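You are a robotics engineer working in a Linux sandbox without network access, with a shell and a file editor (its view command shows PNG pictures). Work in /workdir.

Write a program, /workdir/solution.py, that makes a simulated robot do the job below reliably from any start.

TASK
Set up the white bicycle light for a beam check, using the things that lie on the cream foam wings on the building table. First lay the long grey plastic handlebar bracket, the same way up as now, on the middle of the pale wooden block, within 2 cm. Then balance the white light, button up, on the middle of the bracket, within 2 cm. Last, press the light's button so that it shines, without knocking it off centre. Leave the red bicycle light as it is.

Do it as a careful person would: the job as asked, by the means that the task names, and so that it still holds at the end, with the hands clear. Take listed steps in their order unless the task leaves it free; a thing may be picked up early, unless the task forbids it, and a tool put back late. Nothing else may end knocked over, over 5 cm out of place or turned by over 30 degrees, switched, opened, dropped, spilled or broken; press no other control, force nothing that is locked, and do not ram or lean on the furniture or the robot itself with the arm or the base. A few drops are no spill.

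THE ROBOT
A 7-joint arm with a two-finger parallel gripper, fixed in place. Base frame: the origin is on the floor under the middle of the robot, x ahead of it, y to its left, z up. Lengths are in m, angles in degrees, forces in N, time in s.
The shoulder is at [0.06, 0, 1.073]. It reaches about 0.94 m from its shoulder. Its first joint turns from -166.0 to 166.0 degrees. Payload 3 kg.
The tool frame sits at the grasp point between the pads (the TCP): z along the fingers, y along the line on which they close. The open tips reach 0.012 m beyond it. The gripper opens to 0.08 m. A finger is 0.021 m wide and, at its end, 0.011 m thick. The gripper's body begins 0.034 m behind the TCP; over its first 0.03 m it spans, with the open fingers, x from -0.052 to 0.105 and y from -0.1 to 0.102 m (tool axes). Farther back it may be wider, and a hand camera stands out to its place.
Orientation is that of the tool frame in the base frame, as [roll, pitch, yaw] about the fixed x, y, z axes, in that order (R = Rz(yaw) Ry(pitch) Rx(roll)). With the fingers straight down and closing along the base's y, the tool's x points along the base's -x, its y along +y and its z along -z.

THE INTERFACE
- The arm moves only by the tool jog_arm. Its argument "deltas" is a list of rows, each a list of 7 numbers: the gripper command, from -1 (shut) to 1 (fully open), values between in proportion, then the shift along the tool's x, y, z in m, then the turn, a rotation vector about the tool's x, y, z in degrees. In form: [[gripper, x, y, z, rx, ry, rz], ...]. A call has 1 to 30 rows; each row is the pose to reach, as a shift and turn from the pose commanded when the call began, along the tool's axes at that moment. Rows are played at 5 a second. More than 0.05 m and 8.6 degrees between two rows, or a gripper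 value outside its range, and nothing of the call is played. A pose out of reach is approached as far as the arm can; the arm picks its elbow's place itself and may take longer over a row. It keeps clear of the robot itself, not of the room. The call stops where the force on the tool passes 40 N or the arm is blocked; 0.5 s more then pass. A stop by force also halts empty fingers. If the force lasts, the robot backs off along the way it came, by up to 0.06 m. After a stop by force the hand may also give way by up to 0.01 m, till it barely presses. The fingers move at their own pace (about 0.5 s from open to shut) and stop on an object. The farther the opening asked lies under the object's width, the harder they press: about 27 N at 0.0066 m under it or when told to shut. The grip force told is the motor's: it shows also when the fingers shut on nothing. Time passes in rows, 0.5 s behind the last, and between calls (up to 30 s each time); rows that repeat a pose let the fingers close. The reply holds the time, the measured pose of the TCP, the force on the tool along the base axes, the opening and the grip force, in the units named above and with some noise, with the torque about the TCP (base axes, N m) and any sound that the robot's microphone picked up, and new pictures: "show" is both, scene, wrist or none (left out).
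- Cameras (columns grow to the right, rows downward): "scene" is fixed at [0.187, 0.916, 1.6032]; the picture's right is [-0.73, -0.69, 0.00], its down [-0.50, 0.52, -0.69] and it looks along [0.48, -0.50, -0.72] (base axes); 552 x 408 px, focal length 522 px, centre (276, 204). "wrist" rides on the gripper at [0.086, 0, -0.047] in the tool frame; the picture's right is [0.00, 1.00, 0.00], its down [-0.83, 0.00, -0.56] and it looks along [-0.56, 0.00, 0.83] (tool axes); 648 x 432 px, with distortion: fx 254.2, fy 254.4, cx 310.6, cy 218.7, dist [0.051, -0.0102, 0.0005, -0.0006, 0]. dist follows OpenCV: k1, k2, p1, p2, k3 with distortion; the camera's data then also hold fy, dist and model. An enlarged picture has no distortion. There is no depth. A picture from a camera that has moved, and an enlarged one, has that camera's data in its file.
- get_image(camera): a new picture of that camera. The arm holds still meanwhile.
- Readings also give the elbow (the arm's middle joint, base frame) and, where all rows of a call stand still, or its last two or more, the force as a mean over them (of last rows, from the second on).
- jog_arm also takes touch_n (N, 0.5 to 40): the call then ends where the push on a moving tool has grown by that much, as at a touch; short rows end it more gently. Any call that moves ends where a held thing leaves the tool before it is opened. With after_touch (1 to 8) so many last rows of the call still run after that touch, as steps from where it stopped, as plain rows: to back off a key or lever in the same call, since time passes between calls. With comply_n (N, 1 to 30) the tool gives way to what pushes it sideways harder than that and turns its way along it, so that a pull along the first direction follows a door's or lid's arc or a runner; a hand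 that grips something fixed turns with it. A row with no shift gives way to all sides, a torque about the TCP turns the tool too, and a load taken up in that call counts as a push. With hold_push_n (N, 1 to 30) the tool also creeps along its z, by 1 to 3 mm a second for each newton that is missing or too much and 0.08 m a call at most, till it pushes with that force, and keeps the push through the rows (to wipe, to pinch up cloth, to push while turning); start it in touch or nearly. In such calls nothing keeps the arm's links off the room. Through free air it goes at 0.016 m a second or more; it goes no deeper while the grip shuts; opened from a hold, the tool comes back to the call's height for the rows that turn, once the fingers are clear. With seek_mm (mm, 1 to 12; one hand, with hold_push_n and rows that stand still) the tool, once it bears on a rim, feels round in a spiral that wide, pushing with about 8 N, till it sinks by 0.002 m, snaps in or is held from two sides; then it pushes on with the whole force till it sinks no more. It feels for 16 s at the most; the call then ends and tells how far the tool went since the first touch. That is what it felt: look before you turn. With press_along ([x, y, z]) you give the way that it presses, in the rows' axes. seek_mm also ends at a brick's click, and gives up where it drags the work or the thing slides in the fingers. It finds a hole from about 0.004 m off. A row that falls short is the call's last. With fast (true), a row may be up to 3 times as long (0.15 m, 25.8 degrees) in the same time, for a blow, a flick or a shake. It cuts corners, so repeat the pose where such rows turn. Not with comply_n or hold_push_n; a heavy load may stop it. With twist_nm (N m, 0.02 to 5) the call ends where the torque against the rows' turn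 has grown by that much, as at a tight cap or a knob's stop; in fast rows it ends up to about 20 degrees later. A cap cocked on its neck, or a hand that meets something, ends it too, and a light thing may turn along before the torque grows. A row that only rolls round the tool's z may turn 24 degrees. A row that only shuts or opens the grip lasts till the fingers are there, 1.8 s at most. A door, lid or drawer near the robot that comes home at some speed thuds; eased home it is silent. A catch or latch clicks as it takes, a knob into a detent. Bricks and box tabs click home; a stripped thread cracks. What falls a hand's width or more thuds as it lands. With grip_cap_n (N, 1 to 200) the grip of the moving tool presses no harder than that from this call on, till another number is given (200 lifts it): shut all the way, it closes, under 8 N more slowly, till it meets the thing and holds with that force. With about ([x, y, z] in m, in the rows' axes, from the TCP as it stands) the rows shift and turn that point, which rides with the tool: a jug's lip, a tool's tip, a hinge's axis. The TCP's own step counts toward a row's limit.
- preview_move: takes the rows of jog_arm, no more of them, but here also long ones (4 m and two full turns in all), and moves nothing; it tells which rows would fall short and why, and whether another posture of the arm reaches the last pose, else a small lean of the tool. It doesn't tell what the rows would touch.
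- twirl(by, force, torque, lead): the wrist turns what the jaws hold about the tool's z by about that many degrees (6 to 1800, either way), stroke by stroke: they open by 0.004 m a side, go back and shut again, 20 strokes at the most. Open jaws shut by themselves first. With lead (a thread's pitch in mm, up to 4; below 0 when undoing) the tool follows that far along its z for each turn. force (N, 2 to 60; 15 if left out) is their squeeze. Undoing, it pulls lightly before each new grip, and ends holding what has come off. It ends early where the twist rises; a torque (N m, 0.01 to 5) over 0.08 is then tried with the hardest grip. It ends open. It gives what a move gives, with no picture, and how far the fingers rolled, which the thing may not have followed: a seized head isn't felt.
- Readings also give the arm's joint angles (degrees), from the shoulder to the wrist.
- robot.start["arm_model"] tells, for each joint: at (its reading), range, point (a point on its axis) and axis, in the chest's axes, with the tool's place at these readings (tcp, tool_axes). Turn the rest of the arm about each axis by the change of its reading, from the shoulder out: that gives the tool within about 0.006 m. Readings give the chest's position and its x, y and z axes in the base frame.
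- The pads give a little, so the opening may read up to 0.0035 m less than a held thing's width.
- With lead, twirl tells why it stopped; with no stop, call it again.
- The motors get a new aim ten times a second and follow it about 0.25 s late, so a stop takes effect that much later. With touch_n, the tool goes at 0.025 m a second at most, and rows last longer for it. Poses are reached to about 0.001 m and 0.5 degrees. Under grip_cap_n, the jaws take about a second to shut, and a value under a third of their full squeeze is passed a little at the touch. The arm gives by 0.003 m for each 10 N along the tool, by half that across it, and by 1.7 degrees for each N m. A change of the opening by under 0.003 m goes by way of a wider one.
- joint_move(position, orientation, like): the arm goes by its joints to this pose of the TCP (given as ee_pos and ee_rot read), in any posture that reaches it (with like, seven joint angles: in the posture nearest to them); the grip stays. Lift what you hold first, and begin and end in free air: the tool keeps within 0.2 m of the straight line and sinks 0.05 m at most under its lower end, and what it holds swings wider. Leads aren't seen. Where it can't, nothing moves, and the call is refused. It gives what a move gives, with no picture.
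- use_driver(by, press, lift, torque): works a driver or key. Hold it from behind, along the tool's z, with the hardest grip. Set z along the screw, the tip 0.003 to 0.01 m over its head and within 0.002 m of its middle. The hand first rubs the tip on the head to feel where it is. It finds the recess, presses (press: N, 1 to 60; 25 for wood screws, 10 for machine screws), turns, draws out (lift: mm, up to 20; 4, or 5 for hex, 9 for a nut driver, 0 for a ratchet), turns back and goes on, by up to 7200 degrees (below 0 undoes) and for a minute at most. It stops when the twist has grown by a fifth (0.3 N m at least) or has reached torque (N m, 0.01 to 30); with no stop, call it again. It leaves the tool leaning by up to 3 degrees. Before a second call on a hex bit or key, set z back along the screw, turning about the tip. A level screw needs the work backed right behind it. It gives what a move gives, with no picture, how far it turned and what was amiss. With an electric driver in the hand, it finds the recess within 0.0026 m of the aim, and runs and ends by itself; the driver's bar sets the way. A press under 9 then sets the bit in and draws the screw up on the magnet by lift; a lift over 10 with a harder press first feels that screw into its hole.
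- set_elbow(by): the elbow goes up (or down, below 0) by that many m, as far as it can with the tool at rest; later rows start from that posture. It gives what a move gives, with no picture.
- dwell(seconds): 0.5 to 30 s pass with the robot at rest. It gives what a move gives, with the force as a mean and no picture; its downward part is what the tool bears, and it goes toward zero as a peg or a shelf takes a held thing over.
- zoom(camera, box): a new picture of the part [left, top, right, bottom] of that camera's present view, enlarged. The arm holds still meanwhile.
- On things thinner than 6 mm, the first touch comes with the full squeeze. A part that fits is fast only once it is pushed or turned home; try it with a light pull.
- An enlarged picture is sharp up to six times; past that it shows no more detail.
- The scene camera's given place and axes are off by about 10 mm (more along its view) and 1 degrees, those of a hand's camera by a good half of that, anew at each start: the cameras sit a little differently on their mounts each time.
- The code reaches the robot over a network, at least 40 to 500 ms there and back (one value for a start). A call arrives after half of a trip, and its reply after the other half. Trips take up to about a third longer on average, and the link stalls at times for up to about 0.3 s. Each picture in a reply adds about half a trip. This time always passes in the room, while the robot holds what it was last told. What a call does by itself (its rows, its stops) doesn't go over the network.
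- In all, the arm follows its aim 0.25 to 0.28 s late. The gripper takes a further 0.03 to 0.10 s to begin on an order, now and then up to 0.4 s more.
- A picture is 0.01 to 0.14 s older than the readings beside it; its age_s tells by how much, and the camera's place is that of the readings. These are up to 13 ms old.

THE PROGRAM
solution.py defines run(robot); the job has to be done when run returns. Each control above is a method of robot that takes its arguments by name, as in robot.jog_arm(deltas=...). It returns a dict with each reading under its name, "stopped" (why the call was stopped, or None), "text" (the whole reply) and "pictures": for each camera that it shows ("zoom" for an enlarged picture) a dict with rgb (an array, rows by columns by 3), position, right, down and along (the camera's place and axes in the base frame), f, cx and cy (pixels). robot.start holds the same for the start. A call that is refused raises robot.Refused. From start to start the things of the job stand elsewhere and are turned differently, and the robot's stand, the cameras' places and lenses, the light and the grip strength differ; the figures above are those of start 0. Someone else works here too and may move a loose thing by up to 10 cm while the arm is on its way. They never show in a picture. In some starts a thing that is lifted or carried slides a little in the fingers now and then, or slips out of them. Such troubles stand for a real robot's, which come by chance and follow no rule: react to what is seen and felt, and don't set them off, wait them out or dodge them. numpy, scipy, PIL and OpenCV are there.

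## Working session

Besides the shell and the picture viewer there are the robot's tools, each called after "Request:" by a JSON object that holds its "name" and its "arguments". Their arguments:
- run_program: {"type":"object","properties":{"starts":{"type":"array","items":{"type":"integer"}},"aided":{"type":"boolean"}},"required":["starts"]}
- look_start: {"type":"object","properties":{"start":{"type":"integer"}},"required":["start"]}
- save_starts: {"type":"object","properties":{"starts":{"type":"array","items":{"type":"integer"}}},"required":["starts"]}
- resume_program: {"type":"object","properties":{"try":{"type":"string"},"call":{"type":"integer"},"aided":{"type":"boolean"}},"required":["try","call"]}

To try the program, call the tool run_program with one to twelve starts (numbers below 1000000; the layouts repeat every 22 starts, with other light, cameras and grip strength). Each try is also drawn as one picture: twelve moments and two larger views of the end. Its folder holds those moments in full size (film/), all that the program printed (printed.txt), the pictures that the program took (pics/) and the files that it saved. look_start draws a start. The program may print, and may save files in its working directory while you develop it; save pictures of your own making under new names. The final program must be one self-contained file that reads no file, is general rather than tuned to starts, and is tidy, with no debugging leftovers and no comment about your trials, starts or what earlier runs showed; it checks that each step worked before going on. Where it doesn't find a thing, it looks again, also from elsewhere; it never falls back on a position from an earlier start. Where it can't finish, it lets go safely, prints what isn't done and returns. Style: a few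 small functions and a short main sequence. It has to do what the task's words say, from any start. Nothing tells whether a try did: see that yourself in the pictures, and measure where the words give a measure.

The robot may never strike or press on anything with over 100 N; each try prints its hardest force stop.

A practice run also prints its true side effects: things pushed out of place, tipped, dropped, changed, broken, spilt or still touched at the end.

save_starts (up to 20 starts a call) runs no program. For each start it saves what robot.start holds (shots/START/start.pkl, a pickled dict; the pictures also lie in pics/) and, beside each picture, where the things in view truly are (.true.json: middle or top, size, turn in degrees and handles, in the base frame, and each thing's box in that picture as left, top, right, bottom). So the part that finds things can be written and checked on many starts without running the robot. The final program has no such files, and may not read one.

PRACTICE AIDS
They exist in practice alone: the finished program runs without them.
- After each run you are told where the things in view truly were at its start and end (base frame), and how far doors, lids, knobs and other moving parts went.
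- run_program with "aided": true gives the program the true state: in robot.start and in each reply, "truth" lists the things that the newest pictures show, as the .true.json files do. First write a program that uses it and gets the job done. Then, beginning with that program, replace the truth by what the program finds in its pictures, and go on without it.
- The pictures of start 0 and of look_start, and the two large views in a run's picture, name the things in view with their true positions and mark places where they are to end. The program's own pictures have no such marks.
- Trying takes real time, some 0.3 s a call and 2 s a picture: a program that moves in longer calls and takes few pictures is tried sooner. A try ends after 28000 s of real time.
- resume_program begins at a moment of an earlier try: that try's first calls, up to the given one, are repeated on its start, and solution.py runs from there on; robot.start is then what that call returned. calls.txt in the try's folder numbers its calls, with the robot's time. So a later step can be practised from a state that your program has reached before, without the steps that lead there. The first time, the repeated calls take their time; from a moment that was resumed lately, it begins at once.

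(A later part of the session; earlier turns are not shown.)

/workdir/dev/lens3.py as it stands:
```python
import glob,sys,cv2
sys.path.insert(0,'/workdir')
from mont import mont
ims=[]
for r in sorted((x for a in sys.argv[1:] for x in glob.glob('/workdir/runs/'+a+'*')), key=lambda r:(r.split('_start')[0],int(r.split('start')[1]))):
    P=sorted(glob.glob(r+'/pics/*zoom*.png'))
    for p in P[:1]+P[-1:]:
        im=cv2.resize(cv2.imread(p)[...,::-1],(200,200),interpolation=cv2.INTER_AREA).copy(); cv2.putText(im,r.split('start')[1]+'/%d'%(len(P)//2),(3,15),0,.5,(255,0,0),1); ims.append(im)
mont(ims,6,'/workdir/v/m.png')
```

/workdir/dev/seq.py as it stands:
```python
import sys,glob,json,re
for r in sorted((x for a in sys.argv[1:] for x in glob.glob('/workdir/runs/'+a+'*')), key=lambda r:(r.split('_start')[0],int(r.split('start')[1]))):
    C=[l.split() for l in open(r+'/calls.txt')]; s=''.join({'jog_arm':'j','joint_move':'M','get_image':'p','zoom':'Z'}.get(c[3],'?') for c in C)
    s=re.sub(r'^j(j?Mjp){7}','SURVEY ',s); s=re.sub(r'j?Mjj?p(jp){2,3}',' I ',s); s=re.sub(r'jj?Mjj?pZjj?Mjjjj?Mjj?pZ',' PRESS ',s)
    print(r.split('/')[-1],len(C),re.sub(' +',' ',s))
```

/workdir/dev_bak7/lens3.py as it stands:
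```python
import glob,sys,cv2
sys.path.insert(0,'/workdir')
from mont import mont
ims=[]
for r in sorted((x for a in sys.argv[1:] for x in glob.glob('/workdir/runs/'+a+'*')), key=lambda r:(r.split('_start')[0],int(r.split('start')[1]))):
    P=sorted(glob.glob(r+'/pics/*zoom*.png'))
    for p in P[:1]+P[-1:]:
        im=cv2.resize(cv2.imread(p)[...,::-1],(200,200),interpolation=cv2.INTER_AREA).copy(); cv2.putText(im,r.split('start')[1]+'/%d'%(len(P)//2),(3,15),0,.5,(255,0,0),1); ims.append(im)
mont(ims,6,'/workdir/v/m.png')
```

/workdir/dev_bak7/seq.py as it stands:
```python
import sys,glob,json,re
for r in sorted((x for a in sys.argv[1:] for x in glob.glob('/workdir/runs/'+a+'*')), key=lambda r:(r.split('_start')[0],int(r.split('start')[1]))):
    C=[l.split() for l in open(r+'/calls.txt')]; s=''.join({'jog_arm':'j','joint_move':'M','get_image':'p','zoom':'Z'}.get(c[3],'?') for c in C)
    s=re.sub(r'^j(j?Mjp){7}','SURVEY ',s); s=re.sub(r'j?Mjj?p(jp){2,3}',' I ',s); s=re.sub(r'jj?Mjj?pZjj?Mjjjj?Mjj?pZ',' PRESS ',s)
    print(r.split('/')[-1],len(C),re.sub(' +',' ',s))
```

Request:
{"name": "run_program", "arguments": {"starts": [130,131,132,135,138,139,140,144,149,150,151,166]}}

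```text
start 130: the program ran to its end; ended at 270 s after 129 calls; force stops 0; side effects: none; picture: runs/060_start130/film.png
truly, at the start (base frame, m): handlebar bracket middle [0.434, 0.659, 0.902], turned -90.0 degrees; spruce block middle [0.675, 0.404, 0.9], turned -5.0 degrees; white bicycle light middle [0.552, 0.494, 0.895], turned -125.0 degrees; white light button middle [0.55, 0.492, 0.905], slid to -0.0 (shut 0.0, open 0.001); red battery lead middle [0.149, 0.364, 0.925], turned to -0.0 degrees (shut -80.0, open 80.0); balance lead middle [0.202, 0.324, 0.911], turned to -0.1 degrees (shut -80.0, open 80.0); black battery lead middle [0.179, 0.366, 0.902], turned to 0.0 degrees (shut -80.0, open 80.0); red battery lead middle [0.214, 0.345, 0.9], turned to -0.5 degrees (shut -70.0, open 70.0); black battery lead middle [0.133, 0.357, 0.913], turned to -0.0 degrees (shut -80.0, open 80.0); black battery lead middle [0.217, 0.331, 0.898], turned to -0.3 degrees (shut -70.0, open 70.0); blue battery pack middle [0.293, 0.329, 0.915], turned -96.0 degrees; red battery lead middle [0.169, 0.388, 0.894], turned to 0.0 degrees (shut -80.0, open 80.0); red battery lead middle [0.105, 0.339, 0.922], turned to -0.3 degrees (shut -70.0, open 70.0); black battery lead middle [0.172, 0.439, 0.903], turned to 0.0 degrees (shut -80.0, open 80.0); black battery lead middle [0.109, 0.33, 0.915], turned to -0.2 degrees (shut -70.0, open 70.0); red battery lead middle [0.164, 0.435, 0.897], turned to 0.0 degrees (shut -80.0, open 80.0)
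truly, at the end (base frame, m): handlebar bracket middle [0.675, 0.404, 0.92], turned 29.0 degrees; spruce block middle [0.675, 0.404, 0.9], turned -5.0 degrees; white bicycle light middle [0.675, 0.405, 0.938], turned -152.0 degrees; white light button middle [0.673, 0.404, 0.948], slid to -0.0 (shut 0.0, open 0.001); rubber strap middle [0.626, 0.382, 0.933], turned to 7.1 degrees (shut -85.0, open 85.0); foam wing middle [0.289, 0.432, 0.884], turned -90.0 degrees; white battery pack middle [0.344, 0.49, 0.904], turned -88.0 degrees; blue battery pack middle [0.293, 0.329, 0.915], turned -96.0 degrees; red light button middle [0.675, 0.65, 0.91], slid to -0.0 (shut 0.0, open 0.001); red bicycle light middle [0.672, 0.65, 0.9], turned 0.0 degrees; rubber strap middle [0.727, 0.631, 0.896], turned to 0.2 degrees (shut -85.0, open 85.0); fibreboard building board middle [0.373, 0.555, 0.874], turned -90.0 degrees; blue battery pack middle [0.303, 0.607, 0.914], turned -94.0 degrees; balance lead middle [0.227, 0.485, 0.9], turned to -1.6 degrees (shut -80.0, open 80.0); red battery lead middle [0.214, 0.345, 0.9], turned to -0.6 degrees (shut -70.0, open 70.0); balance lead middle [0.202, 0.324, 0.911], turned to -0.4 degrees (shut -80.0, open 80.0)
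truly, parts that move: white light button slides from 0 (shut) to 1 (open) mm: -0 at the start, -0 to -0 on the way, -0 at the end; red battery lead turns from -80 (shut) to 80 (open) degrees: -0 at the start, -0 to -0 on the way, -0 at the end; balance lead turns from -80 (shut) to 80 (open) degrees: -0.1 at the start, -1.6 to -0 on the way, -1.6 at the end; black battery lead turns from -80 (shut) to 80 (open) degrees: 0 at the start, 0 to 0 on the way, 0 at the end; red battery lead turns from -70 (shut) to 70 (open) degrees: -0.5 at the start, -0.5 to -0.5 on the way, -0.5 at the end; black battery lead turns from -80 (shut) to 80 (open) degrees: -0 at the start, -0 to -0 on the way, -0 at the end; black battery lead turns from -70 (shut) to 70 (open) degrees: -0.3 at the start, -0.3 to -0.3 on the way, -0.3 at the end; red battery lead turns from -80 (shut) to 80 (open) degrees: 0 at the start, 0 to 0 on the way, 0 at the end

start 131: the program ran to its end; ended at 261 s after 124 calls; force stops 0; side effects: none; picture: runs/060_start131/film.png
truly, at the start (base frame, m): handlebar bracket middle [0.511, 0.749, 0.9], turned -90.0 degrees; spruce block middle [0.759, 0.523, 0.897], turned -6.0 degrees; white bicycle light middle [0.454, 0.463, 0.898], turned 75.0 degrees; white light button middle [0.454, 0.467, 0.908], slid to -0.0 (shut 0.0, open 0.001); red battery lead middle [0.199, 0.414, 0.925], turned to -0.0 degrees (shut -80.0, open 80.0); balance lead middle [0.277, 0.535, 0.9], turned to -0.9 degrees (shut -80.0, open 80.0); black battery lead middle [0.222, 0.489, 0.903], turned to 0.0 degrees (shut -80.0, open 80.0); blue battery pack middle [0.343, 0.379, 0.915], turned -96.0 degrees; red battery lead middle [0.309, 0.534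, 0.893], turned to -0.6 degrees (shut -70.0, open 70.0); black battery lead middle [0.313, 0.529, 0.892], turned to -0.4 degrees (shut -70.0, open 70.0); balance lead middle [0.2, 0.532, 0.914], turned to -0.0 degrees (shut -80.0, open 80.0); black battery lead middle [0.229, 0.416, 0.902], turned to 0.0 degrees (shut -80.0, open 80.0); red battery lead middle [0.264, 0.395, 0.9], turned to -0.5 degrees (shut -70.0, open 70.0); balance lead middle [0.252, 0.374, 0.911], turned to -0.1 degrees (shut -80.0, open 80.0); black battery lead middle [0.258, 0.525, 0.89], turned to 0.0 degrees (shut -80.0, open 80.0); red battery lead middle [0.214, 0.485, 0.897], turned to 0.0 degrees (shut -80.0, open 80.0)
truly, at the end (base frame, m): handlebar bracket middle [0.761, 0.522, 0.917], turned -149.0 degrees; spruce block middle [0.759, 0.523, 0.897], turned -6.0 degrees; white bicycle light middle [0.763, 0.524, 0.935], turned -150.0 degrees; white light button middle [0.76, 0.523, 0.945], slid to -0.0 (shut 0.0, open 0.001); rubber strap middle [0.714, 0.5, 0.934], turned to -5.9 degrees (shut -85.0, open 85.0); foam wing middle [0.339, 0.482, 0.884], turned -90.0 degrees; white battery pack middle [0.394, 0.54, 0.904], turned -88.0 degrees; red light button middle [0.725, 0.7, 0.91], slid to -0.0 (shut 0.0, open 0.001); red bicycle light middle [0.722, 0.7, 0.9], turned 0.0 degrees; blue battery pack middle [0.343, 0.379, 0.915], turned -96.0 degrees; rubber strap middle [0.777, 0.681, 0.896], turned to 0.2 degrees (shut -85.0, open 85.0); fibreboard building board middle [0.423, 0.605, 0.874], turned -90.0 degrees; blue battery pack middle [0.353, 0.657, 0.914], turned -94.0 degrees; balance lead middle [0.277, 0.535, 0.899], turned to -1.8 degrees (shut -80.0, open 80.0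); red battery lead middle [0.264, 0.395, 0.9], turned to -0.6 degrees (shut -70.0, open 70.0); foam wing middle [0.335, 0.738, 0.883], turned -90.0 degrees
truly, parts that move: white light button slides from 0 (shut) to 1 (open) mm: -0 at the start, -0 to -0 on the way, -0 at the end; red battery lead turns from -80 (shut) to 80 (open) degrees: -0 at the start, -0 to -0 on the way, -0 at the end; balance lead turns from -80 (shut) to 80 (open) degrees: -0.9 at the start, -1.2 to -0.9 on the way, -1.2 at the end; black battery lead turns from -80 (shut) to 80 (open) degrees: 0 at the start, 0 to 0 on the way, 0 at the end; red battery lead turns from -70 (shut) to 70 (open) degrees: -0.6 at the start, -0.9 to -0.6 on the way, -0.9 at the end; black battery lead turns from -70 (shut) to 70 (open) degrees: -0.4 at the start, -0.4 to -0.4 on the way, -0.4 at the end; balance lead turns from -80 (shut) to 80 (open) degrees: -0 at the start, -0 to -0 on the way, -0 at the end; black battery lead turns from -80 (shut) to 80 (open) degrees: 0 at the start, 0 to 0 on the way, 0 at the end

start 132: the program ran to its end; ended at 283 s after 150 calls; force stops 0; side effects: none; picture: runs/060_start132/film.png
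truly, at the start (base frame, m): handlebar bracket middle [0.54, 0.775, 0.896], turned -90.0 degrees; spruce block middle [0.689, 0.386, 0.901], turned 4.0 degrees; white bicycle light middle [0.496, 0.5, 0.894], turned -121.0 degrees; white light button middle [0.495, 0.498, 0.904], slid to -0.0 (shut 0.0, open 0.001); blue battery pack middle [0.293, 0.329, 0.915], turned -96.0 degrees; foam wing middle [0.289, 0.432, 0.884], turned -90.0 degrees; rubber strap middle [0.465, 0.456, 0.891], turned to 0.2 degrees (shut -85.0, open 85.0); black battery lead middle [0.217, 0.331, 0.898], turned to -0.3 degrees (shut -70.0, open 70.0); balance lead middle [0.202, 0.324, 0.911], turned to -0.1 degrees (shut -80.0, open 80.0); red battery lead middle [0.214, 0.345, 0.9], turned to -0.5 degrees (shut -70.0, open 70.0); white battery pack middle [0.344, 0.489, 0.904], turned -88.0 degrees; black battery lead middle [0.179, 0.366, 0.902], turned to 0.0 degrees (shut -80.0, open 80.0)
truly, at the end (base frame, m): handlebar bracket middle [0.688, 0.389, 0.921], turned -153.0 degrees; spruce block middle [0.689, 0.386, 0.901], turned 4.0 degrees; white bicycle light middle [0.691, 0.394, 0.939], turned -154.0 degrees; white light button middle [0.688, 0.393, 0.949], slid to -0.0 (shut 0.0, open 0.001); rubber strap middle [0.64, 0.373, 0.937], turned to -4.9 degrees (shut -85.0, open 85.0); foam wing middle [0.289, 0.432, 0.884], turned -90.0 degrees; white battery pack middle [0.344, 0.49, 0.904], turned -88.0 degrees; red light button middle [0.675, 0.65, 0.91], slid to -0.0 (shut 0.0, open 0.001); red bicycle light middle [0.672, 0.65, 0.9], turned 0.0 degrees; blue battery pack middle [0.293, 0.329, 0.915], turned -96.0 degrees; rubber strap middle [0.727, 0.631, 0.896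], turned to 0.2 degrees (shut -85.0, open 85.0); fibreboard building board middle [0.373, 0.555, 0.874], turned -90.0 degrees; black battery lead middle [0.263, 0.479, 0.892], turned to -0.5 degrees (shut -70.0, open 70.0); blue battery pack middle [0.303, 0.607, 0.914], turned -94.0 degrees; black battery lead middle [0.217, 0.331, 0.898], turned to -0.6 degrees (shut -70.0, open 70.0); balance lead middle [0.227, 0.485, 0.9], turned to -1.4 degrees (shut -80.0, open 80.0)
truly, parts that move: white light button slides from 0 (shut) to 1 (open) mm: -0 at the start, -0 to -0 on the way, -0 at the end; rubber strap turns from -85 (shut) to 85 (open) degrees: 0.2 at the start, 0.2 to 0.2 on the way, 0.2 at the end; black battery lead turns from -70 (shut) to 70 (open) degrees: -0.3 at the start, -0.6 to -0.3 on the way, -0.6 at the end; balance lead turns from -80 (shut) to 80 (open) degrees: -0.1 at the start, -1.4 to -0 on the way, -1.4 at the end; red battery lead turns from -70 (shut) to 70 (open) degrees: -0.5 at the start, -0.8 to -0.5 on the way, -0.6 at the end; black battery lead turns from -80 (shut) to 80 (open) degrees: 0 at the start, 0 to 0 on the way, 0 at the end; black battery lead turns from -70 (shut) to 70 (open) degrees: -0.4 at the start, -0.5 to -0.4 on the way, -0.5 at the end; balance lead turns from -80 (shut) to 80 (open) degrees: -0.9 at the start, -0.9 to -0.9 on the way, -0.9 at the end

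start 135: the program ran to its end; ended at 282 s after 148 calls; force stops 0; side effects: none; picture: runs/060_start135/film.png
truly, at the start (base frame, m): handlebar bracket middle [0.963, 0.132, 0.896], turned -135.0 degrees; spruce block middle [0.743, -0.162, 0.9], turned -45.0 degrees; white bicycle light middle [0.775, -0.066, 0.894], turned 86.0 degrees; white light button middle [0.776, -0.062, 0.904], slid to -0.0 (shut 0.0, open 0.001); blue battery pack middle [0.44, 0.026, 0.915], turned -141.0 degrees
truly, at the end (base frame, m): handlebar bracket middle [0.745, -0.163, 0.919], turned -18.0 degrees; spruce block middle [0.743, -0.162, 0.9], turned -45.0 degrees; white bicycle light middle [0.747, -0.164, 0.937], turned 159.0 degrees; white light button middle [0.745, -0.163, 0.947], slid to -0.0 (shut 0.0, open 0.001); rubber strap middle [0.697, -0.141, 0.933], turned to 6.1 degrees (shut -85.0, open 85.0); foam wing middle [0.509, 0.101, 0.884], turned -135.0 degrees; white battery pack middle [0.589, 0.103, 0.904], turned -133.0 degrees; blue battery pack middle [0.44, 0.026, 0.915], turned -141.0 degrees; red light button middle [0.937, -0.017, 0.91], slid to -0.0 (shut 0.0, open 0.001); red bicycle light middle [0.935, -0.015, 0.9], turned -45.0 degrees; fibreboard building board middle [0.656, 0.129, 0.874], turned -135.0 degrees; rubber strap middle [0.96, -0.068, 0.896], turned to 0.2 degrees (shut -85.0, open 85.0); blue battery pack middle [0.644, 0.215, 0.914], turned -139.0 degrees; foam wing middle [0.688, 0.285, 0.883], turned -135.0 degrees; black battery lead middle [0.589, 0.271, 0.899], turned to -0.4 degrees (shut -70.0, open 70.0); red battery lead middle [0.594, 0.273, 0.899], turned to -0.5 degrees (shut -70.0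, open 70.0)
truly, parts that move: white light button slides from 0 (shut) to 1 (open) mm: -0 at the start, -0 to -0 on the way, -0 at the end; black battery lead turns from -70 (shut) to 70 (open) degrees: -0.4 at the start, -0.4 to -0.4 on the way, -0.4 at the end; red battery lead turns from -70 (shut) to 70 (open) degrees: -0.6 at the start, -0.6 to -0.2 on the way, -0.5 at the end; balance lead turns from -80 (shut) to 80 (open) degrees: -1 at the start, -1 to -1 on the way, -1 at the end; black battery lead turns from -80 (shut) to 80 (open) degrees: 0 at the start, 0 to 0 on the way, 0 at the end; black battery lead turns from -70 (shut) to 70 (open) degrees: -0.3 at the start, -0.3 to -0.3 on the way, -0.3 at the end; balance lead turns from -80 (shut) to 80 (open) degrees: -0.1 at the start, -0.1 to -0.1 on the way, -0.1 at the end; red battery lead turns from -80 (shut) to 80 (open) degrees: 0 at the start, 0 to 0 on the way, 0 at the end

start 138: the program ran to its end; ended at 392 s after 214 calls; force stops 0; side effects: none; picture: runs/060_start138/film.png
truly, at the start (base frame, m): handlebar bracket middle [0.574, 0.675, 0.901], turned -90.0 degrees; spruce block middle [0.693, 0.437, 0.898], turned -158.0 degrees; white bicycle light middle [0.473, 0.515, 0.893], turned -14.0 degrees; white light button middle [0.476, 0.514, 0.903], slid to -0.0 (shut 0.0, open 0.001); balance lead middle [0.15, 0.482, 0.914], turned to -0.0 degrees (shut -80.0, open 80.0); balance lead middle [0.227, 0.485, 0.9], turned to -0.9 degrees (shut -80.0, open 80.0); red battery lead middle [0.259, 0.484, 0.893], turned to -0.6 degrees (shut -70.0, open 70.0); blue battery pack middle [0.303, 0.607, 0.914], turned -94.0 degrees; black battery lead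 middle [0.263, 0.479, 0.892], turned to -0.4 degrees (shut -70.0, open 70.0); balance lead middle [0.144, 0.617, 0.927], turned to -0.0 degrees (shut -80.0, open 80.0); black battery lead middle [0.172, 0.439, 0.903], turned to 0.0 degrees (shut -80.0, open 80.0); black battery lead middle [0.139, 0.471, 0.906], turned to -0.2 degrees (shut -70.0, open 70.0); black battery lead middle [0.208, 0.475, 0.89], turned to 0.0 degrees (shut -80.0, open 80.0); red battery lead middle [0.198, 0.493, 0.89], turned to 0.0 degrees (shut -80.0, open 80.0); white battery pack middle [0.344, 0.489, 0.904], turned -88.0 degrees; black battery lead middle [0.225, 0.608, 0.899], turned to -0.1 degrees (shut -70.0, open 70.0)
truly, at the end (base frame, m): handlebar bracket middle [0.69, 0.435, 0.918], turned -150.0 degrees; spruce block middle [0.693, 0.437, 0.898], turned -158.0 degrees; white bicycle light middle [0.687, 0.435, 0.937], turned -152.0 degrees; white light button middle [0.685, 0.434, 0.947], slid to -0.0 (shut 0.0, open 0.001); rubber strap middle [0.637, 0.413, 0.934], turned to 0.2 degrees (shut -85.0, open 85.0); foam wing middle [0.289, 0.432, 0.884], turned -90.0 degrees; white battery pack middle [0.344, 0.49, 0.904], turned -88.0 degrees; red light button middle [0.675, 0.65, 0.91], slid to -0.0 (shut 0.0, open 0.001); red bicycle light middle [0.672, 0.65, 0.9], turned 0.0 degrees; rubber strap middle [0.727, 0.631, 0.896], turned to 0.2 degrees (shut -85.0, open 85.0); blue battery pack middle [0.293, 0.329, 0.915], turned -96.0 degrees; fibreboard building board middle [0.373, 0.555, 0.874], turned -90.0 degrees; blue battery pack middle [0.297, 0.606, 0.914], turned -97.0 degrees; balance lead middle [0.227, 0.485, 0.899], turned to -1.7 degrees (shut -80.0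, open 80.0); foam wing middle [0.285, 0.688, 0.883], turned -90.0 degrees; red battery lead middle [0.214, 0.345, 0.9], turned to -0.6 degrees (shut -70.0, open 70.0)
truly, parts that move: white light button slides from 0 (shut) to 1 (open) mm: -0 at the start, -0 to -0 on the way, -0 at the end; balance lead turns from -80 (shut) to 80 (open) degrees: -0 at the start, -0 to -0 on the way, -0 at the end; balance lead turns from -80 (shut) to 80 (open) degrees: -0.9 at the start, -1.1 to -0.9 on the way, -1.1 at the end; red battery lead turns from -70 (shut) to 70 (open) degrees: -0.6 at the start, -0.6 to -0.6 on the way, -0.6 at the end; black battery lead turns from -70 (shut) to 70 (open) degrees: -0.4 at the start, -0.4 to -0.4 on the way, -0.4 at the end; balance lead turns from -80 (shut) to 80 (open) degrees: -0 at the start, -0 to -0 on the way, -0 at the end; black battery lead turns from -80 (shut) to 80 (open) degrees: 0 at the start, 0 to 0 on the way, 0 at the end; black battery lead turns from -70 (shut) to 70 (open) degrees: -0.2 at the start, -0.2 to -0.2 on the way, -0.2 at the end

start 139: the program ran to its end; ended at 279 s after 147 calls; force stops 0; side effects: none; picture: runs/060_start139/film.png
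truly, at the start (base frame, m): handlebar bracket middle [0.493, 0.682, 0.9], turned -90.0 degrees; spruce block middle [0.807, 0.468, 0.897], turned 93.0 degrees; white bicycle light middle [0.522, 0.329, 0.903], turned 164.0 degrees; white light button middle [0.519, 0.331, 0.912], slid to -0.0 (shut 0.0, open 0.001); red battery lead middle [0.249, 0.364, 0.925], turned to -0.0 degrees (shut -80.0, open 80.0); balance lead middle [0.302, 0.324, 0.911], turned to -0.1 degrees (shut -80.0, open 80.0); blue battery pack middle [0.393, 0.329, 0.915], turned -96.0 degrees; red battery lead middle [0.314, 0.345, 0.9], turned to -0.5 degrees (shut -70.0, open 70.0); black battery lead middle [0.317, 0.331, 0.898], turned to -0.3 degrees (shut -70.0, open 70.0); black battery lead middle [0.279, 0.366, 0.902], turned to 0.0 degrees (shut -80.0, open 80.0); black battery lead middle [0.233, 0.357, 0.913], turned to -0.0 degrees (shut -80.0, open 80.0); red battery lead middle [0.205, 0.339, 0.922], turned to -0.3 degrees (shut -70.0, open 70.0); red battery lead middle [0.269, 0.388, 0.894], turned to 0.0 degrees (shut -80.0, open 80.0); black battery lead middle [0.272, 0.439, 0.903], turned to 0.0 degrees (shut -80.0, open 80.0); black battery lead middle [0.209, 0.33, 0.915], turned to -0.2 degrees (shut -70.0, open 70.0); balance lead middle [0.219, 0.331, 0.905], turned to -0.1 degrees (shut -80.0, open 80.0)
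truly, at the end (base frame, m): handlebar bracket middle [0.812, 0.468, 0.917], turned -154.0 degrees; spruce block middle [0.807, 0.468, 0.897], turned 93.0 degrees; white bicycle light middle [0.814, 0.469, 0.935], turned -153.0 degrees; white light button middle [0.812, 0.468, 0.945], slid to -0.0 (shut 0.0, open 0.001); rubber strap middle [0.764, 0.448, 0.933], turned to -4.2 degrees (shut -85.0, open 85.0); foam wing middle [0.389, 0.432, 0.884], turned -90.0 degrees; white battery pack middle [0.444, 0.489, 0.904], turned -88.0 degrees; blue battery pack middle [0.393, 0.329, 0.915], turned -96.0 degrees; red light button middle [0.775, 0.65, 0.91], slid to -0.0 (shut 0.0, open 0.001); red bicycle light middle [0.772, 0.65, 0.9], turned 0.0 degrees; rubber strap middle [0.827, 0.631, 0.896], turned to 0.2 degrees (shut -85.0, open 85.0); fibreboard building board middle [0.473, 0.555, 0.874], turned -90.0 degrees; blue battery pack middle [0.403, 0.607, 0.914], turned -94.0 degrees; balance lead middle [0.327, 0.485, 0.9], turned to -1.5 degrees (shut -80.0, open 80.0); red battery lead middle [0.314, 0.345, 0.9], turned to -0.6 degrees (shut -70.0, open 70.0); foam wing middle [0.385, 0.688, 0.883], turned -90.0 degrees
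truly, parts that move: white light button slides from 0 (shut) to 1 (open) mm: -0 at the start, -0 to -0 on the way, -0 at the end; red battery lead turns from -80 (shut) to 80 (open) degrees: -0 at the start, -0 to -0 on the way, -0 at the end; balance lead turns from -80 (shut) to 80 (open) degrees: -0.1 at the start, -0.2 to -0.1 on the way, -0.2 at the end; red battery lead turns from -70 (shut) to 70 (open) degrees: -0.5 at the start, -0.6 to -0.5 on the way, -0.6 at the end; black battery lead turns from -70 (shut) to 70 (open) degrees: -0.3 at the start, -0.3 to -0.3 on the way, -0.3 at the end; black battery lead turns from -80 (shut) to 80 (open) degrees: 0 at the start, 0 to 0 on the way, 0 at the end; black battery lead turns from -80 (shut) to 80 (open) degrees: -0 at the start, -0 to -0 on the way, -0 at the end; red battery lead turns from -70 (shut) to 70 (open) degrees: -0.3 at the start, -0.3 to -0.3 on the way, -0.3 at the end

start 140: the program ran to its end; ended at 329 s after 155 calls; force stops 0; side effects: none; picture: runs/060_start140/film.png
truly, at the start (base frame, m): handlebar bracket middle [0.97, 0.132, 0.898], turned -135.0 degrees; spruce block middle [0.808, -0.181, 0.9], turned -42.0 degrees; white bicycle light middle [0.71, -0.086, 0.9], turned 21.0 degrees; white light button middle [0.713, -0.085, 0.909], slid to -0.0 (shut 0.0, open 0.001); blue battery pack middle [0.511, 0.026, 0.915], turned -141.0 degrees; foam wing middle [0.58, 0.101, 0.884], turned -135.0 degrees; balance lead middle [0.442, 0.087, 0.911], turned to -0.1 degrees (shut -80.0, open 80.0); black battery lead middle [0.458, 0.081, 0.898], turned to -0.3 degrees (shut -70.0, open 70.0); red battery lead middle [0.466, 0.093, 0.9], turned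 to -0.5 degrees (shut -70.0, open 70.0); black battery lead middle [0.456, 0.132, 0.902], turned to 0.0 degrees (shut -80.0, open 80.0); rubber strap middle [0.762, -0.071, 0.892], turned to 0.2 degrees (shut -85.0, open 85.0); red battery lead middle [0.434, 0.152, 0.925], turned to -0.0 degrees (shut -80.0, open 80.0); white battery pack middle [0.66, 0.103, 0.904], turned -133.0 degrees; black battery lead middle [0.417, 0.158, 0.913], turned to -0.0 degrees (shut -80.0, open 80.0); red battery lead middle [0.465, 0.155, 0.894], turned to 0.0 degrees (shut -80.0, open 80.0); black battery lead middle [0.595, 0.153, 0.892], turned to -0.4 degrees (shut -70.0, open 70.0)
truly, at the end (base frame, m): handlebar bracket middle [0.808, -0.185, 0.921], turned 176.0 degrees; spruce block middle [0.808, -0.181, 0.9], turned -42.0 degrees; white bicycle light middle [0.808, -0.184, 0.939], turned 172.0 degrees; white light button middle [0.805, -0.183, 0.949], slid to -0.0 (shut 0.0, open 0.001); rubber strap middle [0.754, -0.173, 0.936], turned to 0.4 degrees (shut -85.0, open 85.0); foam wing middle [0.58, 0.101, 0.884], turned -135.0 degrees; white battery pack middle [0.66, 0.103, 0.904], turned -133.0 degrees; blue battery pack middle [0.511, 0.026, 0.915], turned -141.0 degrees; red light button middle [1.008, -0.017, 0.91], slid to -0.0 (shut 0.0, open 0.001); fibreboard building board middle [0.727, 0.129, 0.874], turned -135.0 degrees; red bicycle light middle [1.005, -0.015, 0.9], turned -45.0 degrees; black battery lead middle [0.458, 0.081, 0.898], turned to -0.8 degrees (shut -70.0, open 70.0); red battery lead middle [0.466, 0.093, 0.9], turned to -0.6 degrees (shut -70.0, open 70.0); rubber strap middle [1.031, -0.068, 0.896], turned to 0.2 degrees (shut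 -85.0, open 85.0); balance lead middle [0.442, 0.087, 0.91], turned to -0.6 degrees (shut -80.0, open 80.0); blue battery pack middle [0.714, 0.215, 0.914], turned -139.0 degrees
truly, parts that move: white light button slides from 0 (shut) to 1 (open) mm: -0 at the start, -0 to -0 on the way, -0 at the end; balance lead turns from -80 (shut) to 80 (open) degrees: -0.1 at the start, -1.7 to -0 on the way, -0.6 at the end; black battery lead turns from -70 (shut) to 70 (open) degrees: -0.3 at the start, -0.8 to -0.3 on the way, -0.8 at the end; red battery lead turns from -70 (shut) to 70 (open) degrees: -0.5 at the start, -0.5 to -0.5 on the way, -0.5 at the end; black battery lead turns from -80 (shut) to 80 (open) degrees: 0 at the start, 0 to 0 on the way, 0 at the end; rubber strap turns from -85 (shut) to 85 (open) degrees: 0.2 at the start, 0.1 to 0.2 on the way, 0.1 at the end; red battery lead turns from -80 (shut) to 80 (open) degrees: -0 at the start, -0 to -0 on the way, -0 at the end; black battery lead turns from -80 (shut) to 80 (open) degrees: -0 at the start, -0 to -0 on the way, -0 at the end

start 144: the program ran to its end; ended at 468 s after 216 calls; force stops 0; side effects: none; picture: runs/060_start144/film.png
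truly, at the start (base frame, m): handlebar bracket middle [0.602, 0.751, 0.897], turned -90.0 degrees; spruce block middle [0.789, 0.417, 0.899], turned 179.0 degrees; white bicycle light middle [0.338, 0.427, 0.897], turned -37.0 degrees; white light button middle [0.34, 0.426, 0.907], slid to -0.0 (shut 0.0, open 0.001); silver battery pack marked 5 middle [0.072, 0.336, 0.91], turned -92.0 degrees; silver battery pack marked 7 middle [0.11, 0.488, 0.903], turned -88.0 degrees; red battery lead middle [0.155, 0.339, 0.922], turned to -0.3 degrees (shut -70.0, open 70.0); striped battery pack middle [-0.053, 0.509, 0.902], turned -90.0 degrees; silver battery pack middle [-0.076, 0.338, 0.91], turned -90.0 degrees; black battery lead middle [0.159, 0.33, 0.915], turned to -0.2 degrees (shut -70.0, open 70.0); red battery lead middle [0.199, 0.364, 0.925], turned to -0.0 degrees (shut -80.0, open 80.0); black battery lead middle [0.183, 0.357, 0.913], turned to -0.0 degrees (shut -80.0, open 80.0); balance lead middle [0.2, 0.482, 0.914], turned to -0.0 degrees (shut -80.0, open 80.0); black battery lead middle [0.189, 0.471, 0.906], turned to -0.2 degrees (shut -70.0, open 70.0); red battery lead middle [-0.151, 0.406, 0.919], turned to 0.0 degrees (shut -80.0, open 80.0); balance lead middle [0.169, 0.331, 0.905], turned to -0.1 degrees (shut -80.0, open 80.0)
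truly, at the end (base frame, m): handlebar bracket middle [0.785, 0.416, 0.92], turned -156.0 degrees; spruce block middle [0.79, 0.418, 0.899], turned 179.0 degrees; white bicycle light middle [0.785, 0.417, 0.938], turned -156.0 degrees; white light button middle [0.782, 0.416, 0.948], slid to -0.0 (shut 0.0, open 0.001); rubber strap middle [0.734, 0.398, 0.935], turned to -2.0 degrees (shut -85.0, open 85.0); red light button middle [0.725, 0.65, 0.91], slid to -0.0 (shut 0.0, open 0.001); red bicycle light middle [0.722, 0.65, 0.9], turned 0.0 degrees; rubber strap middle [0.777, 0.631, 0.896], turned to 0.2 degrees (shut -85.0, open 85.0); foam wing middle [0.34, 0.432, 0.884], turned -90.0 degrees; white battery pack middle [0.395, 0.491, 0.904], turned -88.0 degrees; blue battery pack middle [0.344, 0.33, 0.915], turned -96.0 degrees; fibreboard building board middle [0.423, 0.555, 0.874], turned -90.0 degrees; blue battery pack middle [0.353, 0.607, 0.914], turned -94.0 degrees; balance lead middle [0.278, 0.486, 0.899], turned to -2.0 degrees (shut -80.0, open 80.0); red battery lead middle [0.265, 0.346, 0.9], turned to -0.6 degrees (shut -70.0, open 70.0); foam wing middle [0.335, 0.688, 0.883], turned -90.0 degrees
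truly, parts that move: white light button slides from 0 (shut) to 1 (open) mm: -0 at the start, -0 to -0 on the way, -0 at the end; red battery lead turns from -70 (shut) to 70 (open) degrees: -0.3 at the start, -0.3 to -0.3 on the way, -0.3 at the end; black battery lead turns from -70 (shut) to 70 (open) degrees: -0.2 at the start, -0.2 to -0.2 on the way, -0.2 at the end; red battery lead turns from -80 (shut) to 80 (open) degrees: -0 at the start, -0 to -0 on the way, -0 at the end; black battery lead turns from -80 (shut) to 80 (open) degrees: -0 at the start, -0 to -0 on the way, -0 at the end; balance lead turns from -80 (shut) to 80 (open) degrees: -0 at the start, -0.2 to -0 on the way, -0.2 at the end; black battery lead turns from -70 (shut) to 70 (open) degrees: -0.2 at the start, -0.2 to -0.2 on the way, -0.2 at the end; red battery lead turns from -80 (shut) to 80 (open) degrees: 0 at the start, 0 to 0 on the way, 0 at the end

start 149: the program ran to its end; ended at 255 s after 126 calls; force stops 0; side effects: none; picture: runs/060_start149/film.png
truly, at the start (base frame, m): handlebar bracket middle [0.434, 0.739, 0.9], turned -90.0 degrees; spruce block middle [0.782, 0.514, 0.897], turned -179.0 degrees; white bicycle light middle [0.467, 0.377, 0.903], turned 47.0 degrees; white light button middle [0.469, 0.38, 0.912], slid to -0.0 (shut 0.0, open 0.001); blue battery pack middle [0.293, 0.379, 0.915], turned -96.0 degrees; rubber strap middle [0.507, 0.414, 0.896], turned to 0.2 degrees (shut -85.0, open 85.0); foam wing middle [0.289, 0.482, 0.884], turned -90.0 degrees; balance lead middle [0.202, 0.374, 0.911], turned to -0.1 degrees (shut -80.0, open 80.0); red battery lead middle [0.214, 0.395, 0.9], turned to -0.5 degrees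 (shut -70.0, open 70.0); white battery pack middle [0.344, 0.539, 0.904], turned -88.0 degrees; black battery lead middle [0.179, 0.416, 0.902], turned to 0.0 degrees (shut -80.0, open 80.0); red battery lead middle [0.149, 0.414, 0.925], turned to -0.0 degrees (shut -80.0, open 80.0); black battery lead middle [0.263, 0.529, 0.892], turned to -0.4 degrees (shut -70.0, open 70.0); red battery lead middle [0.169, 0.438, 0.894], turned to 0.0 degrees (shut -80.0, open 80.0); red battery lead middle [0.259, 0.534, 0.893], turned to -0.6 degrees (shut -70.0, open 70.0); black battery lead middle [0.133, 0.407, 0.913], turned to -0.0 degrees (shut -80.0, open 80.0)
truly, at the end (base frame, m): handlebar bracket middle [0.783, 0.516, 0.917], turned -149.0 degrees; spruce block middle [0.782, 0.514, 0.897], turned -179.0 degrees; white bicycle light middle [0.786, 0.521, 0.935], turned -151.0 degrees; white light button middle [0.783, 0.52, 0.945], slid to -0.0 (shut 0.0, open 0.001); rubber strap middle [0.736, 0.498, 0.933], turned to -5.1 degrees (shut -85.0, open 85.0); red light button middle [0.675, 0.7, 0.91], slid to -0.0 (shut 0.0, open 0.001); red bicycle light middle [0.672, 0.7, 0.9], turned 0.0 degrees; rubber strap middle [0.727, 0.681, 0.896], turned to 0.2 degrees (shut -85.0, open 85.0); foam wing middle [0.289, 0.482, 0.884], turned -90.0 degrees; white battery pack middle [0.344, 0.54, 0.904], turned -88.0 degrees; blue battery pack middle [0.293, 0.379, 0.915], turned -96.0 degrees; fibreboard building board middle [0.373, 0.605, 0.874], turned -90.0 degrees; blue battery pack middle [0.303, 0.657, 0.914], turned -94.0 degrees; foam wing middle [0.285, 0.738, 0.883], turned -90.0 degrees; balance lead middle [0.227, 0.535, 0.899], turned to -1.8 degrees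 (shut -80.0, open 80.0)
truly, parts that move: white light button slides from 0 (shut) to 1 (open) mm: -0 at the start, -0 to -0 on the way, -0 at the end; rubber strap turns from -85 (shut) to 85 (open) degrees: 0.2 at the start, 0.2 to 0.3 on the way, 0.3 at the end; balance lead turns from -80 (shut) to 80 (open) degrees: -0.1 at the start, -1.8 to -0 on the way, -1.8 at the end; red battery lead turns from -70 (shut) to 70 (open) degrees: -0.5 at the start, -0.6 to -0.5 on the way, -0.6 at the end; black battery lead turns from -80 (shut) to 80 (open) degrees: 0 at the start, 0 to 0 on the way, 0 at the end; red battery lead turns from -80 (shut) to 80 (open) degrees: -0 at the start, -0 to -0 on the way, -0 at the end; black battery lead turns from -70 (shut) to 70 (open) degrees: -0.4 at the start, -0.5 to -0.4 on the way, -0.5 at the end; red battery lead turns from -80 (shut) to 80 (open) degrees: 0 at the start, 0 to 0 on the way, 0 at the end

start 150: the program ran to its end; ended at 315 s after 146 calls; force stops 0; side effects: none; picture: runs/060_start150/film.png
truly, at the start (base frame, m): handlebar bracket middle [0.572, 0.726, 0.901], turned -90.0 degrees; spruce block middle [0.753, 0.501, 0.898], turned -169.0 degrees; white bicycle light middle [0.559, 0.391, 0.902], turned -82.0 degrees; white light button middle [0.559, 0.389, 0.912], slid to -0.0 (shut 0.0, open 0.001); balance lead middle [0.2, 0.532, 0.914], turned to -0.1 degrees (shut -80.0, open 80.0); black battery lead middle [0.189, 0.521, 0.906], turned to -0.2 degrees (shut -70.0, open 70.0); silver battery pack marked 7 middle [0.11, 0.538, 0.903], turned -88.0 degrees; red battery lead middle [0.191, 0.525, 0.899], turned to -0.2 degrees (shut -70.0, open 70.0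); red battery lead middle [0.199, 0.414, 0.925], turned to -0.0 degrees (shut -80.0, open 80.0); black battery lead middle [0.222, 0.489, 0.903], turned to 0.0 degrees (shut -80.0, open 80.0); red battery lead middle [0.214, 0.485, 0.897], turned to 0.0 degrees (shut -80.0, open 80.0); balance lead middle [0.194, 0.667, 0.927], turned to -0.0 degrees (shut -80.0, open 80.0); red battery lead middle [0.155, 0.389, 0.922], turned to -0.3 degrees (shut -70.0, open 70.0); black battery lead middle [0.183, 0.407, 0.913], turned to -0.0 degrees (shut -80.0, open 80.0); silver battery pack marked 2 middle [0.112, 0.658, 0.91], turned -85.0 degrees; red battery lead middle [0.188, 0.664, 0.915], turned to -0.1 degrees (shut -70.0, open 70.0)
truly, at the end (base frame, m): handlebar bracket middle [0.756, 0.503, 0.918], turned -149.0 degrees; spruce block middle [0.753, 0.501, 0.898], turned -169.0 degrees; white bicycle light middle [0.758, 0.503, 0.936], turned -146.0 degrees; white light button middle [0.755, 0.502, 0.946], slid to -0.0 (shut 0.0, open 0.001); rubber strap middle [0.71, 0.476, 0.933], turned to -0.5 degrees (shut -85.0, open 85.0); foam wing middle [0.339, 0.482, 0.884], turned -90.0 degrees; white battery pack middle [0.394, 0.54, 0.904], turned -88.0 degrees; red light button middle [0.725, 0.7, 0.91], slid to -0.0 (shut 0.0, open 0.001); red bicycle light middle [0.722, 0.7, 0.9], turned 0.0 degrees; rubber strap middle [0.777, 0.681, 0.896], turned to 0.2 degrees (shut -85.0, open 85.0); fibreboard building board middle [0.423, 0.605, 0.874], turned -90.0 degrees; blue battery pack middle [0.353, 0.657, 0.914], turned -94.0 degrees; balance lead middle [0.277, 0.535, 0.899], turned to -1.8 degrees (shut -80.0, open 80.0); foam wing middle [0.335, 0.738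, 0.883], turned -90.0 degrees; black battery lead middle [0.258, 0.525, 0.89], turned to 0.0 degrees (shut -80.0, open 80.0); black battery lead middle [0.222, 0.489, 0.902], turned to 0.0 degrees (shut -80.0, open 80.0)
truly, parts that move: white light button slides from 0 (shut) to 1 (open) mm: -0 at the start, -0 to -0 on the way, -0 at the end; balance lead turns from -80 (shut) to 80 (open) degrees: -0.1 at the start, -0.1 to -0.1 on the way, -0.1 at the end; black battery lead turns from -70 (shut) to 70 (open) degrees: -0.2 at the start, -0.2 to -0.2 on the way, -0.2 at the end; red battery lead turns from -70 (shut) to 70 (open) degrees: -0.2 at the start, -0.2 to -0.2 on the way, -0.2 at the end; red battery lead turns from -80 (shut) to 80 (open) degrees: -0 at the start, -0 to -0 on the way, -0 at the end; black battery lead turns from -80 (shut) to 80 (open) degrees: 0 at the start, 0 to 0 on the way, 0 at the end; red battery lead turns from -80 (shut) to 80 (open) degrees: 0 at the start, 0 to 0 on the way, 0 at the end; balance lead turns from -80 (shut) to 80 (open) degrees: -0 at the start, -0 to -0 on the way, -0 at the end

start 151: the program ran to its end; ended at 327 s after 150 calls; force stops 0; side effects: none; picture: runs/060_start151/film.png
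truly, at the start (base frame, m): handlebar bracket middle [0.766, -0.566, 0.897], turned 180.0 degrees; spruce block middle [0.427, -0.789, 0.899], turned -103.0 degrees; white bicycle light middle [0.468, -0.454, 0.896], turned -139.0 degrees; white light button middle [0.466, -0.456, 0.906], slid to -0.0 (shut 0.0, open 0.001); blue battery pack middle [0.329, -0.293, 0.915], turned 174.0 degrees; balance lead middle [0.324, -0.202, 0.911], turned to -0.1 degrees (shut -80.0, open 80.0); black battery lead middle [0.331, -0.217, 0.898], turned to -0.3 degrees (shut -70.0, open 70.0); red battery lead middle [0.345, -0.214, 0.9], turned to -0.5 degrees (shut -70.0, open 70.0); red battery lead middle [0.364, -0.149, 0.925], turned to -0.0 degrees (shut -80.0, open 80.0); black battery lead middle [0.366, -0.179, 0.902], turned to 0.0 degrees (shut -80.0, open 80.0); black battery lead middle [0.357, -0.133, 0.913], turned to -0.0 degrees (shut -80.0, open 80.0); red battery lead middle [0.339, -0.105, 0.922], turned to -0.3 degrees (shut -70.0, open 70.0); black battery lead middle [0.33, -0.109, 0.915], turned to -0.2 degrees (shut -70.0, open 70.0); foam wing middle [0.432, -0.289, 0.884], turned -180.0 degrees; balance lead middle [0.331, -0.118, 0.905], turned to -0.1 degrees (shut -80.0, open 80.0); red battery lead middle [0.388, -0.169, 0.894], turned to 0.0 degrees (shut -80.0, open 80.0)
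truly, at the end (base frame, m): handlebar bracket middle [0.428, -0.791, 0.919], turned 110.0 degrees; spruce block middle [0.427, -0.789, 0.899], turned -103.0 degrees; white bicycle light middle [0.43, -0.79, 0.938], turned 110.0 degrees; white light button middle [0.429, -0.787, 0.948], slid to -0.0 (shut 0.0, open 0.001); rubber strap middle [0.415, -0.738, 0.934], turned to 0.1 degrees (shut -85.0, open 85.0); red light button middle [0.651, -0.675, 0.91], slid to -0.0 (shut 0.0, open 0.001); rubber strap middle [0.631, -0.727, 0.896], turned to 0.2 degrees (shut -85.0, open 85.0); red bicycle light middle [0.65, -0.672, 0.9], turned -90.0 degrees; foam wing middle [0.432, -0.289, 0.884], turned 180.0 degrees; white battery pack middle [0.49, -0.344, 0.904], turned -178.0 degrees; blue battery pack middle [0.329, -0.293, 0.915], turned 174.0 degrees; fibreboard building board middle [0.555, -0.373, 0.874], turned -180.0 degrees; blue battery pack middle [0.607, -0.303, 0.914], turned 176.0 degrees
truly, parts that move: white light button slides from 0 (shut) to 1 (open) mm: -0 at the start, -0 to -0 on the way, -0 at the end; balance lead turns from -80 (shut) to 80 (open) degrees: -0.1 at the start, -0.1 to -0.1 on the way, -0.1 at the end; black battery lead turns from -70 (shut) to 70 (open) degrees: -0.3 at the start, -0.3 to -0.3 on the way, -0.3 at the end; red battery lead turns from -70 (shut) to 70 (open) degrees: -0.5 at the start, -0.5 to -0.5 on the way, -0.5 at the end; red battery lead turns from -80 (shut) to 80 (open) degrees: -0 at the start, -0 to -0 on the way, -0 at the end; black battery lead turns from -80 (shut) to 80 (open) degrees: 0 at the start, 0 to 0 on the way, 0 at the end; black battery lead turns from -80 (shut) to 80 (open) degrees: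 -0 at the start, -0 to -0 on the way, -0 at the end; red battery lead turns from -70 (shut) to 70 (open) degrees: -0.3 at the start, -0.3 to -0.3 on the way, -0.3 at the end

start 166: the program ran to its end; ended at 453 s after 231 calls; force stops 0; side effects: none; picture: runs/060_start166/film.png
truly, at the start (base frame, m): handlebar bracket middle [0.602, 0.751, 0.897], turned -90.0 degrees; spruce block middle [0.789, 0.417, 0.899], turned 179.0 degrees; white bicycle light middle [0.337, 0.427, 0.897], turned -37.0 degrees; white light button middle [0.34, 0.426, 0.907], slid to -0.0 (shut 0.0, open 0.001); striped battery pack middle [-0.053, 0.509, 0.902], turned -90.0 degrees; striped battery pack middle [-0.068, 0.622, 0.91], turned -87.0 degrees; silver battery pack marked 2 middle [0.112, 0.608, 0.91], turned -85.0 degrees; silver battery pack marked 7 middle [0.11, 0.488, 0.903], turned -88.0 degrees; black battery lead middle [-0.142, 0.496, 0.902], turned to -0.6 degrees (shut -70.0, open 70.0); balance lead middle [-0.151, 0.495, 0.904], turned to -0.1 degrees (shut -80.0, open 80.0); red battery lead middle [-0.146, 0.503, 0.901], turned to -0.9 degrees (shut -70.0, open 70.0); red battery lead middle [-0.148, 0.64, 0.914], turned to -0.3 degrees (shut -70.0, open 70.0); red battery lead middle [-0.151, 0.406, 0.919], turned to 0.0 degrees (shut -80.0, open 80.0); black battery lead middle [-0.145, 0.637, 0.9], turned to -0.2 degrees (shut -70.0, open 70.0); black battery lead middle [-0.186, 0.536, 0.902], turned to 0.0 degrees (shut -80.0, open 80.0); balance lead middle [-0.16, 0.64, 0.901], turned to -0.1 degrees (shut -80.0, open 80.0)
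truly, at the end (base frame, m): handlebar bracket middle [0.792, 0.419, 0.919], turned -155.0 degrees; spruce block middle [0.79, 0.418, 0.899], turned 179.0 degrees; white bicycle light middle [0.791, 0.418, 0.938], turned -153.0 degrees; white light button middle [0.789, 0.417, 0.948], slid to -0.0 (shut 0.0, open 0.001); rubber strap middle [0.741, 0.397, 0.936], turned to -3.6 degrees (shut -85.0, open 85.0); red light button middle [0.725, 0.651, 0.91], slid to -0.0 (shut 0.0, open 0.001); red bicycle light middle [0.722, 0.65, 0.9], turned 0.0 degrees; rubber strap middle [0.777, 0.631, 0.896], turned to 0.2 degrees (shut -85.0, open 85.0); foam wing middle [0.34, 0.433, 0.884], turned -90.0 degrees; white battery pack middle [0.395, 0.491, 0.904], turned -88.0 degrees; blue battery pack middle [0.344, 0.33, 0.915], turned -96.0 degrees; fibreboard building board middle [0.422, 0.555, 0.874], turned -90.0 degrees; blue battery pack middle [0.353, 0.607, 0.914], turned -94.0 degrees; balance lead middle [0.278, 0.487, 0.899], turned to -2.2 degrees (shut -80.0, open 80.0); red battery lead middle [0.265, 0.346, 0.9], turned to -0.6 degrees (shut -70.0, open 70.0); foam wing middle [0.335, 0.688, 0.883], turned -90.0 degrees
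truly, parts that move: white light button slides from 0 (shut) to 1 (open) mm: -0 at the start, -0 to -0 on the way, -0 at the end; black battery lead turns from -70 (shut) to 70 (open) degrees: -0.6 at the start, -0.6 to -0.6 on the way, -0.6 at the end; balance lead turns from -80 (shut) to 80 (open) degrees: -0.1 at the start, -0.1 to -0.1 on the way, -0.1 at the end; red battery lead turns from -70 (shut) to 70 (open) degrees: -0.9 at the start, -0.9 to -0.9 on the way, -0.9 at the end; red battery lead turns from -70 (shut) to 70 (open) degrees: -0.3 at the start, -0.3 to -0.3 on the way, -0.3 at the end; red battery lead turns from -80 (shut) to 80 (open) degrees: 0 at the start, 0 to 0 on the way, 0 at the end; black battery lead turns from -70 (shut) to 70 (open) degrees: -0.2 at the start, -0.2 to -0.2 on the way, -0.2 at the end; black battery lead turns from -80 (shut) to 80 (open) degrees: 0 at the start, 0 to 0 on the way, 0 at the end
```

```bash
cd /workdir && cmp solution.py final_v6.py; cat runs/060*/printed.txt; python3 dev/seq.py 060; python3 dev/lens3.py 060
```

```text
060_start130 129 SURVEY I I I jMjpjjjjpjjjjjj I jMjpjjjjjpjjjjj I PRESS I j
060_start131 124 SURVEY I I I jMjpjjjjpjjjjjj I jMjpjjjjjpjjjjj I PRESS I j
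060_start132 150 SURVEY I I I jMjjjj I I jMjpjjjjpjjjjj I jMjpjjjjjpjjjjj I PRESS I j
060_start135 148 SURVEY I I I jMjjjj I I jMjpjjjjpjjjjjj I jMjpjjjjjpjjjjj I PRESS I j
060_start138 214 SURVEY I I I jMjp I I jjMjpMjpMjpMjpMjpMjpMjp I jMjjjj I jMjjjj I I jMjpjjjjpjjjjjjjj I jMjpjjjjjjpjjjjj I PRESS I j
060_start139 147 SURVEY I I I jMjpjjjjpjjjjjj I jMjp I I jMjpjjjjjpjjjjj I PRESS I j
060_start140 155 SURVEY I I I jMjjjj I I jMjp I jMjpjjjjpjjjjjj I jMjpjjjjjpjjjjj I PRESS I j
060_start144 216 SURVEY I I I jMjjj I jMjjjj I I jMjpjjjjpjjjjj I jMjpjjj I jjMjjjj I jjMjjjjjjjjj I jjMjpjjjjjpjjjjj I PRESS I j
060_start149 126 SURVEY I I I jMjpjjjjpjjjjjjjj I jMjpjjjjjpjjjjjj I PRESS I j
060_start150 146 SURVEY I I I jMjpjjjjpjjjjj I jMjpjjjjjjjj I jjMjpjjjjjpjjjjj I PRESS I j
060_start151 150 SURVEY I I I jMjpjjjj I I jMjpjjjjpjjjjjj I jMjpjjjjjjpjjjjj I PRESS I j
060_start166 231 SURVEY I I I jMjjjj I I jMjpjjjjpjjjjjj I jMjpjjj I jjMjjjj I jjMjjjjj I I jjMjjjjjjjjj I jjMjpjjjjjpjjjjj I PRESS I j
```

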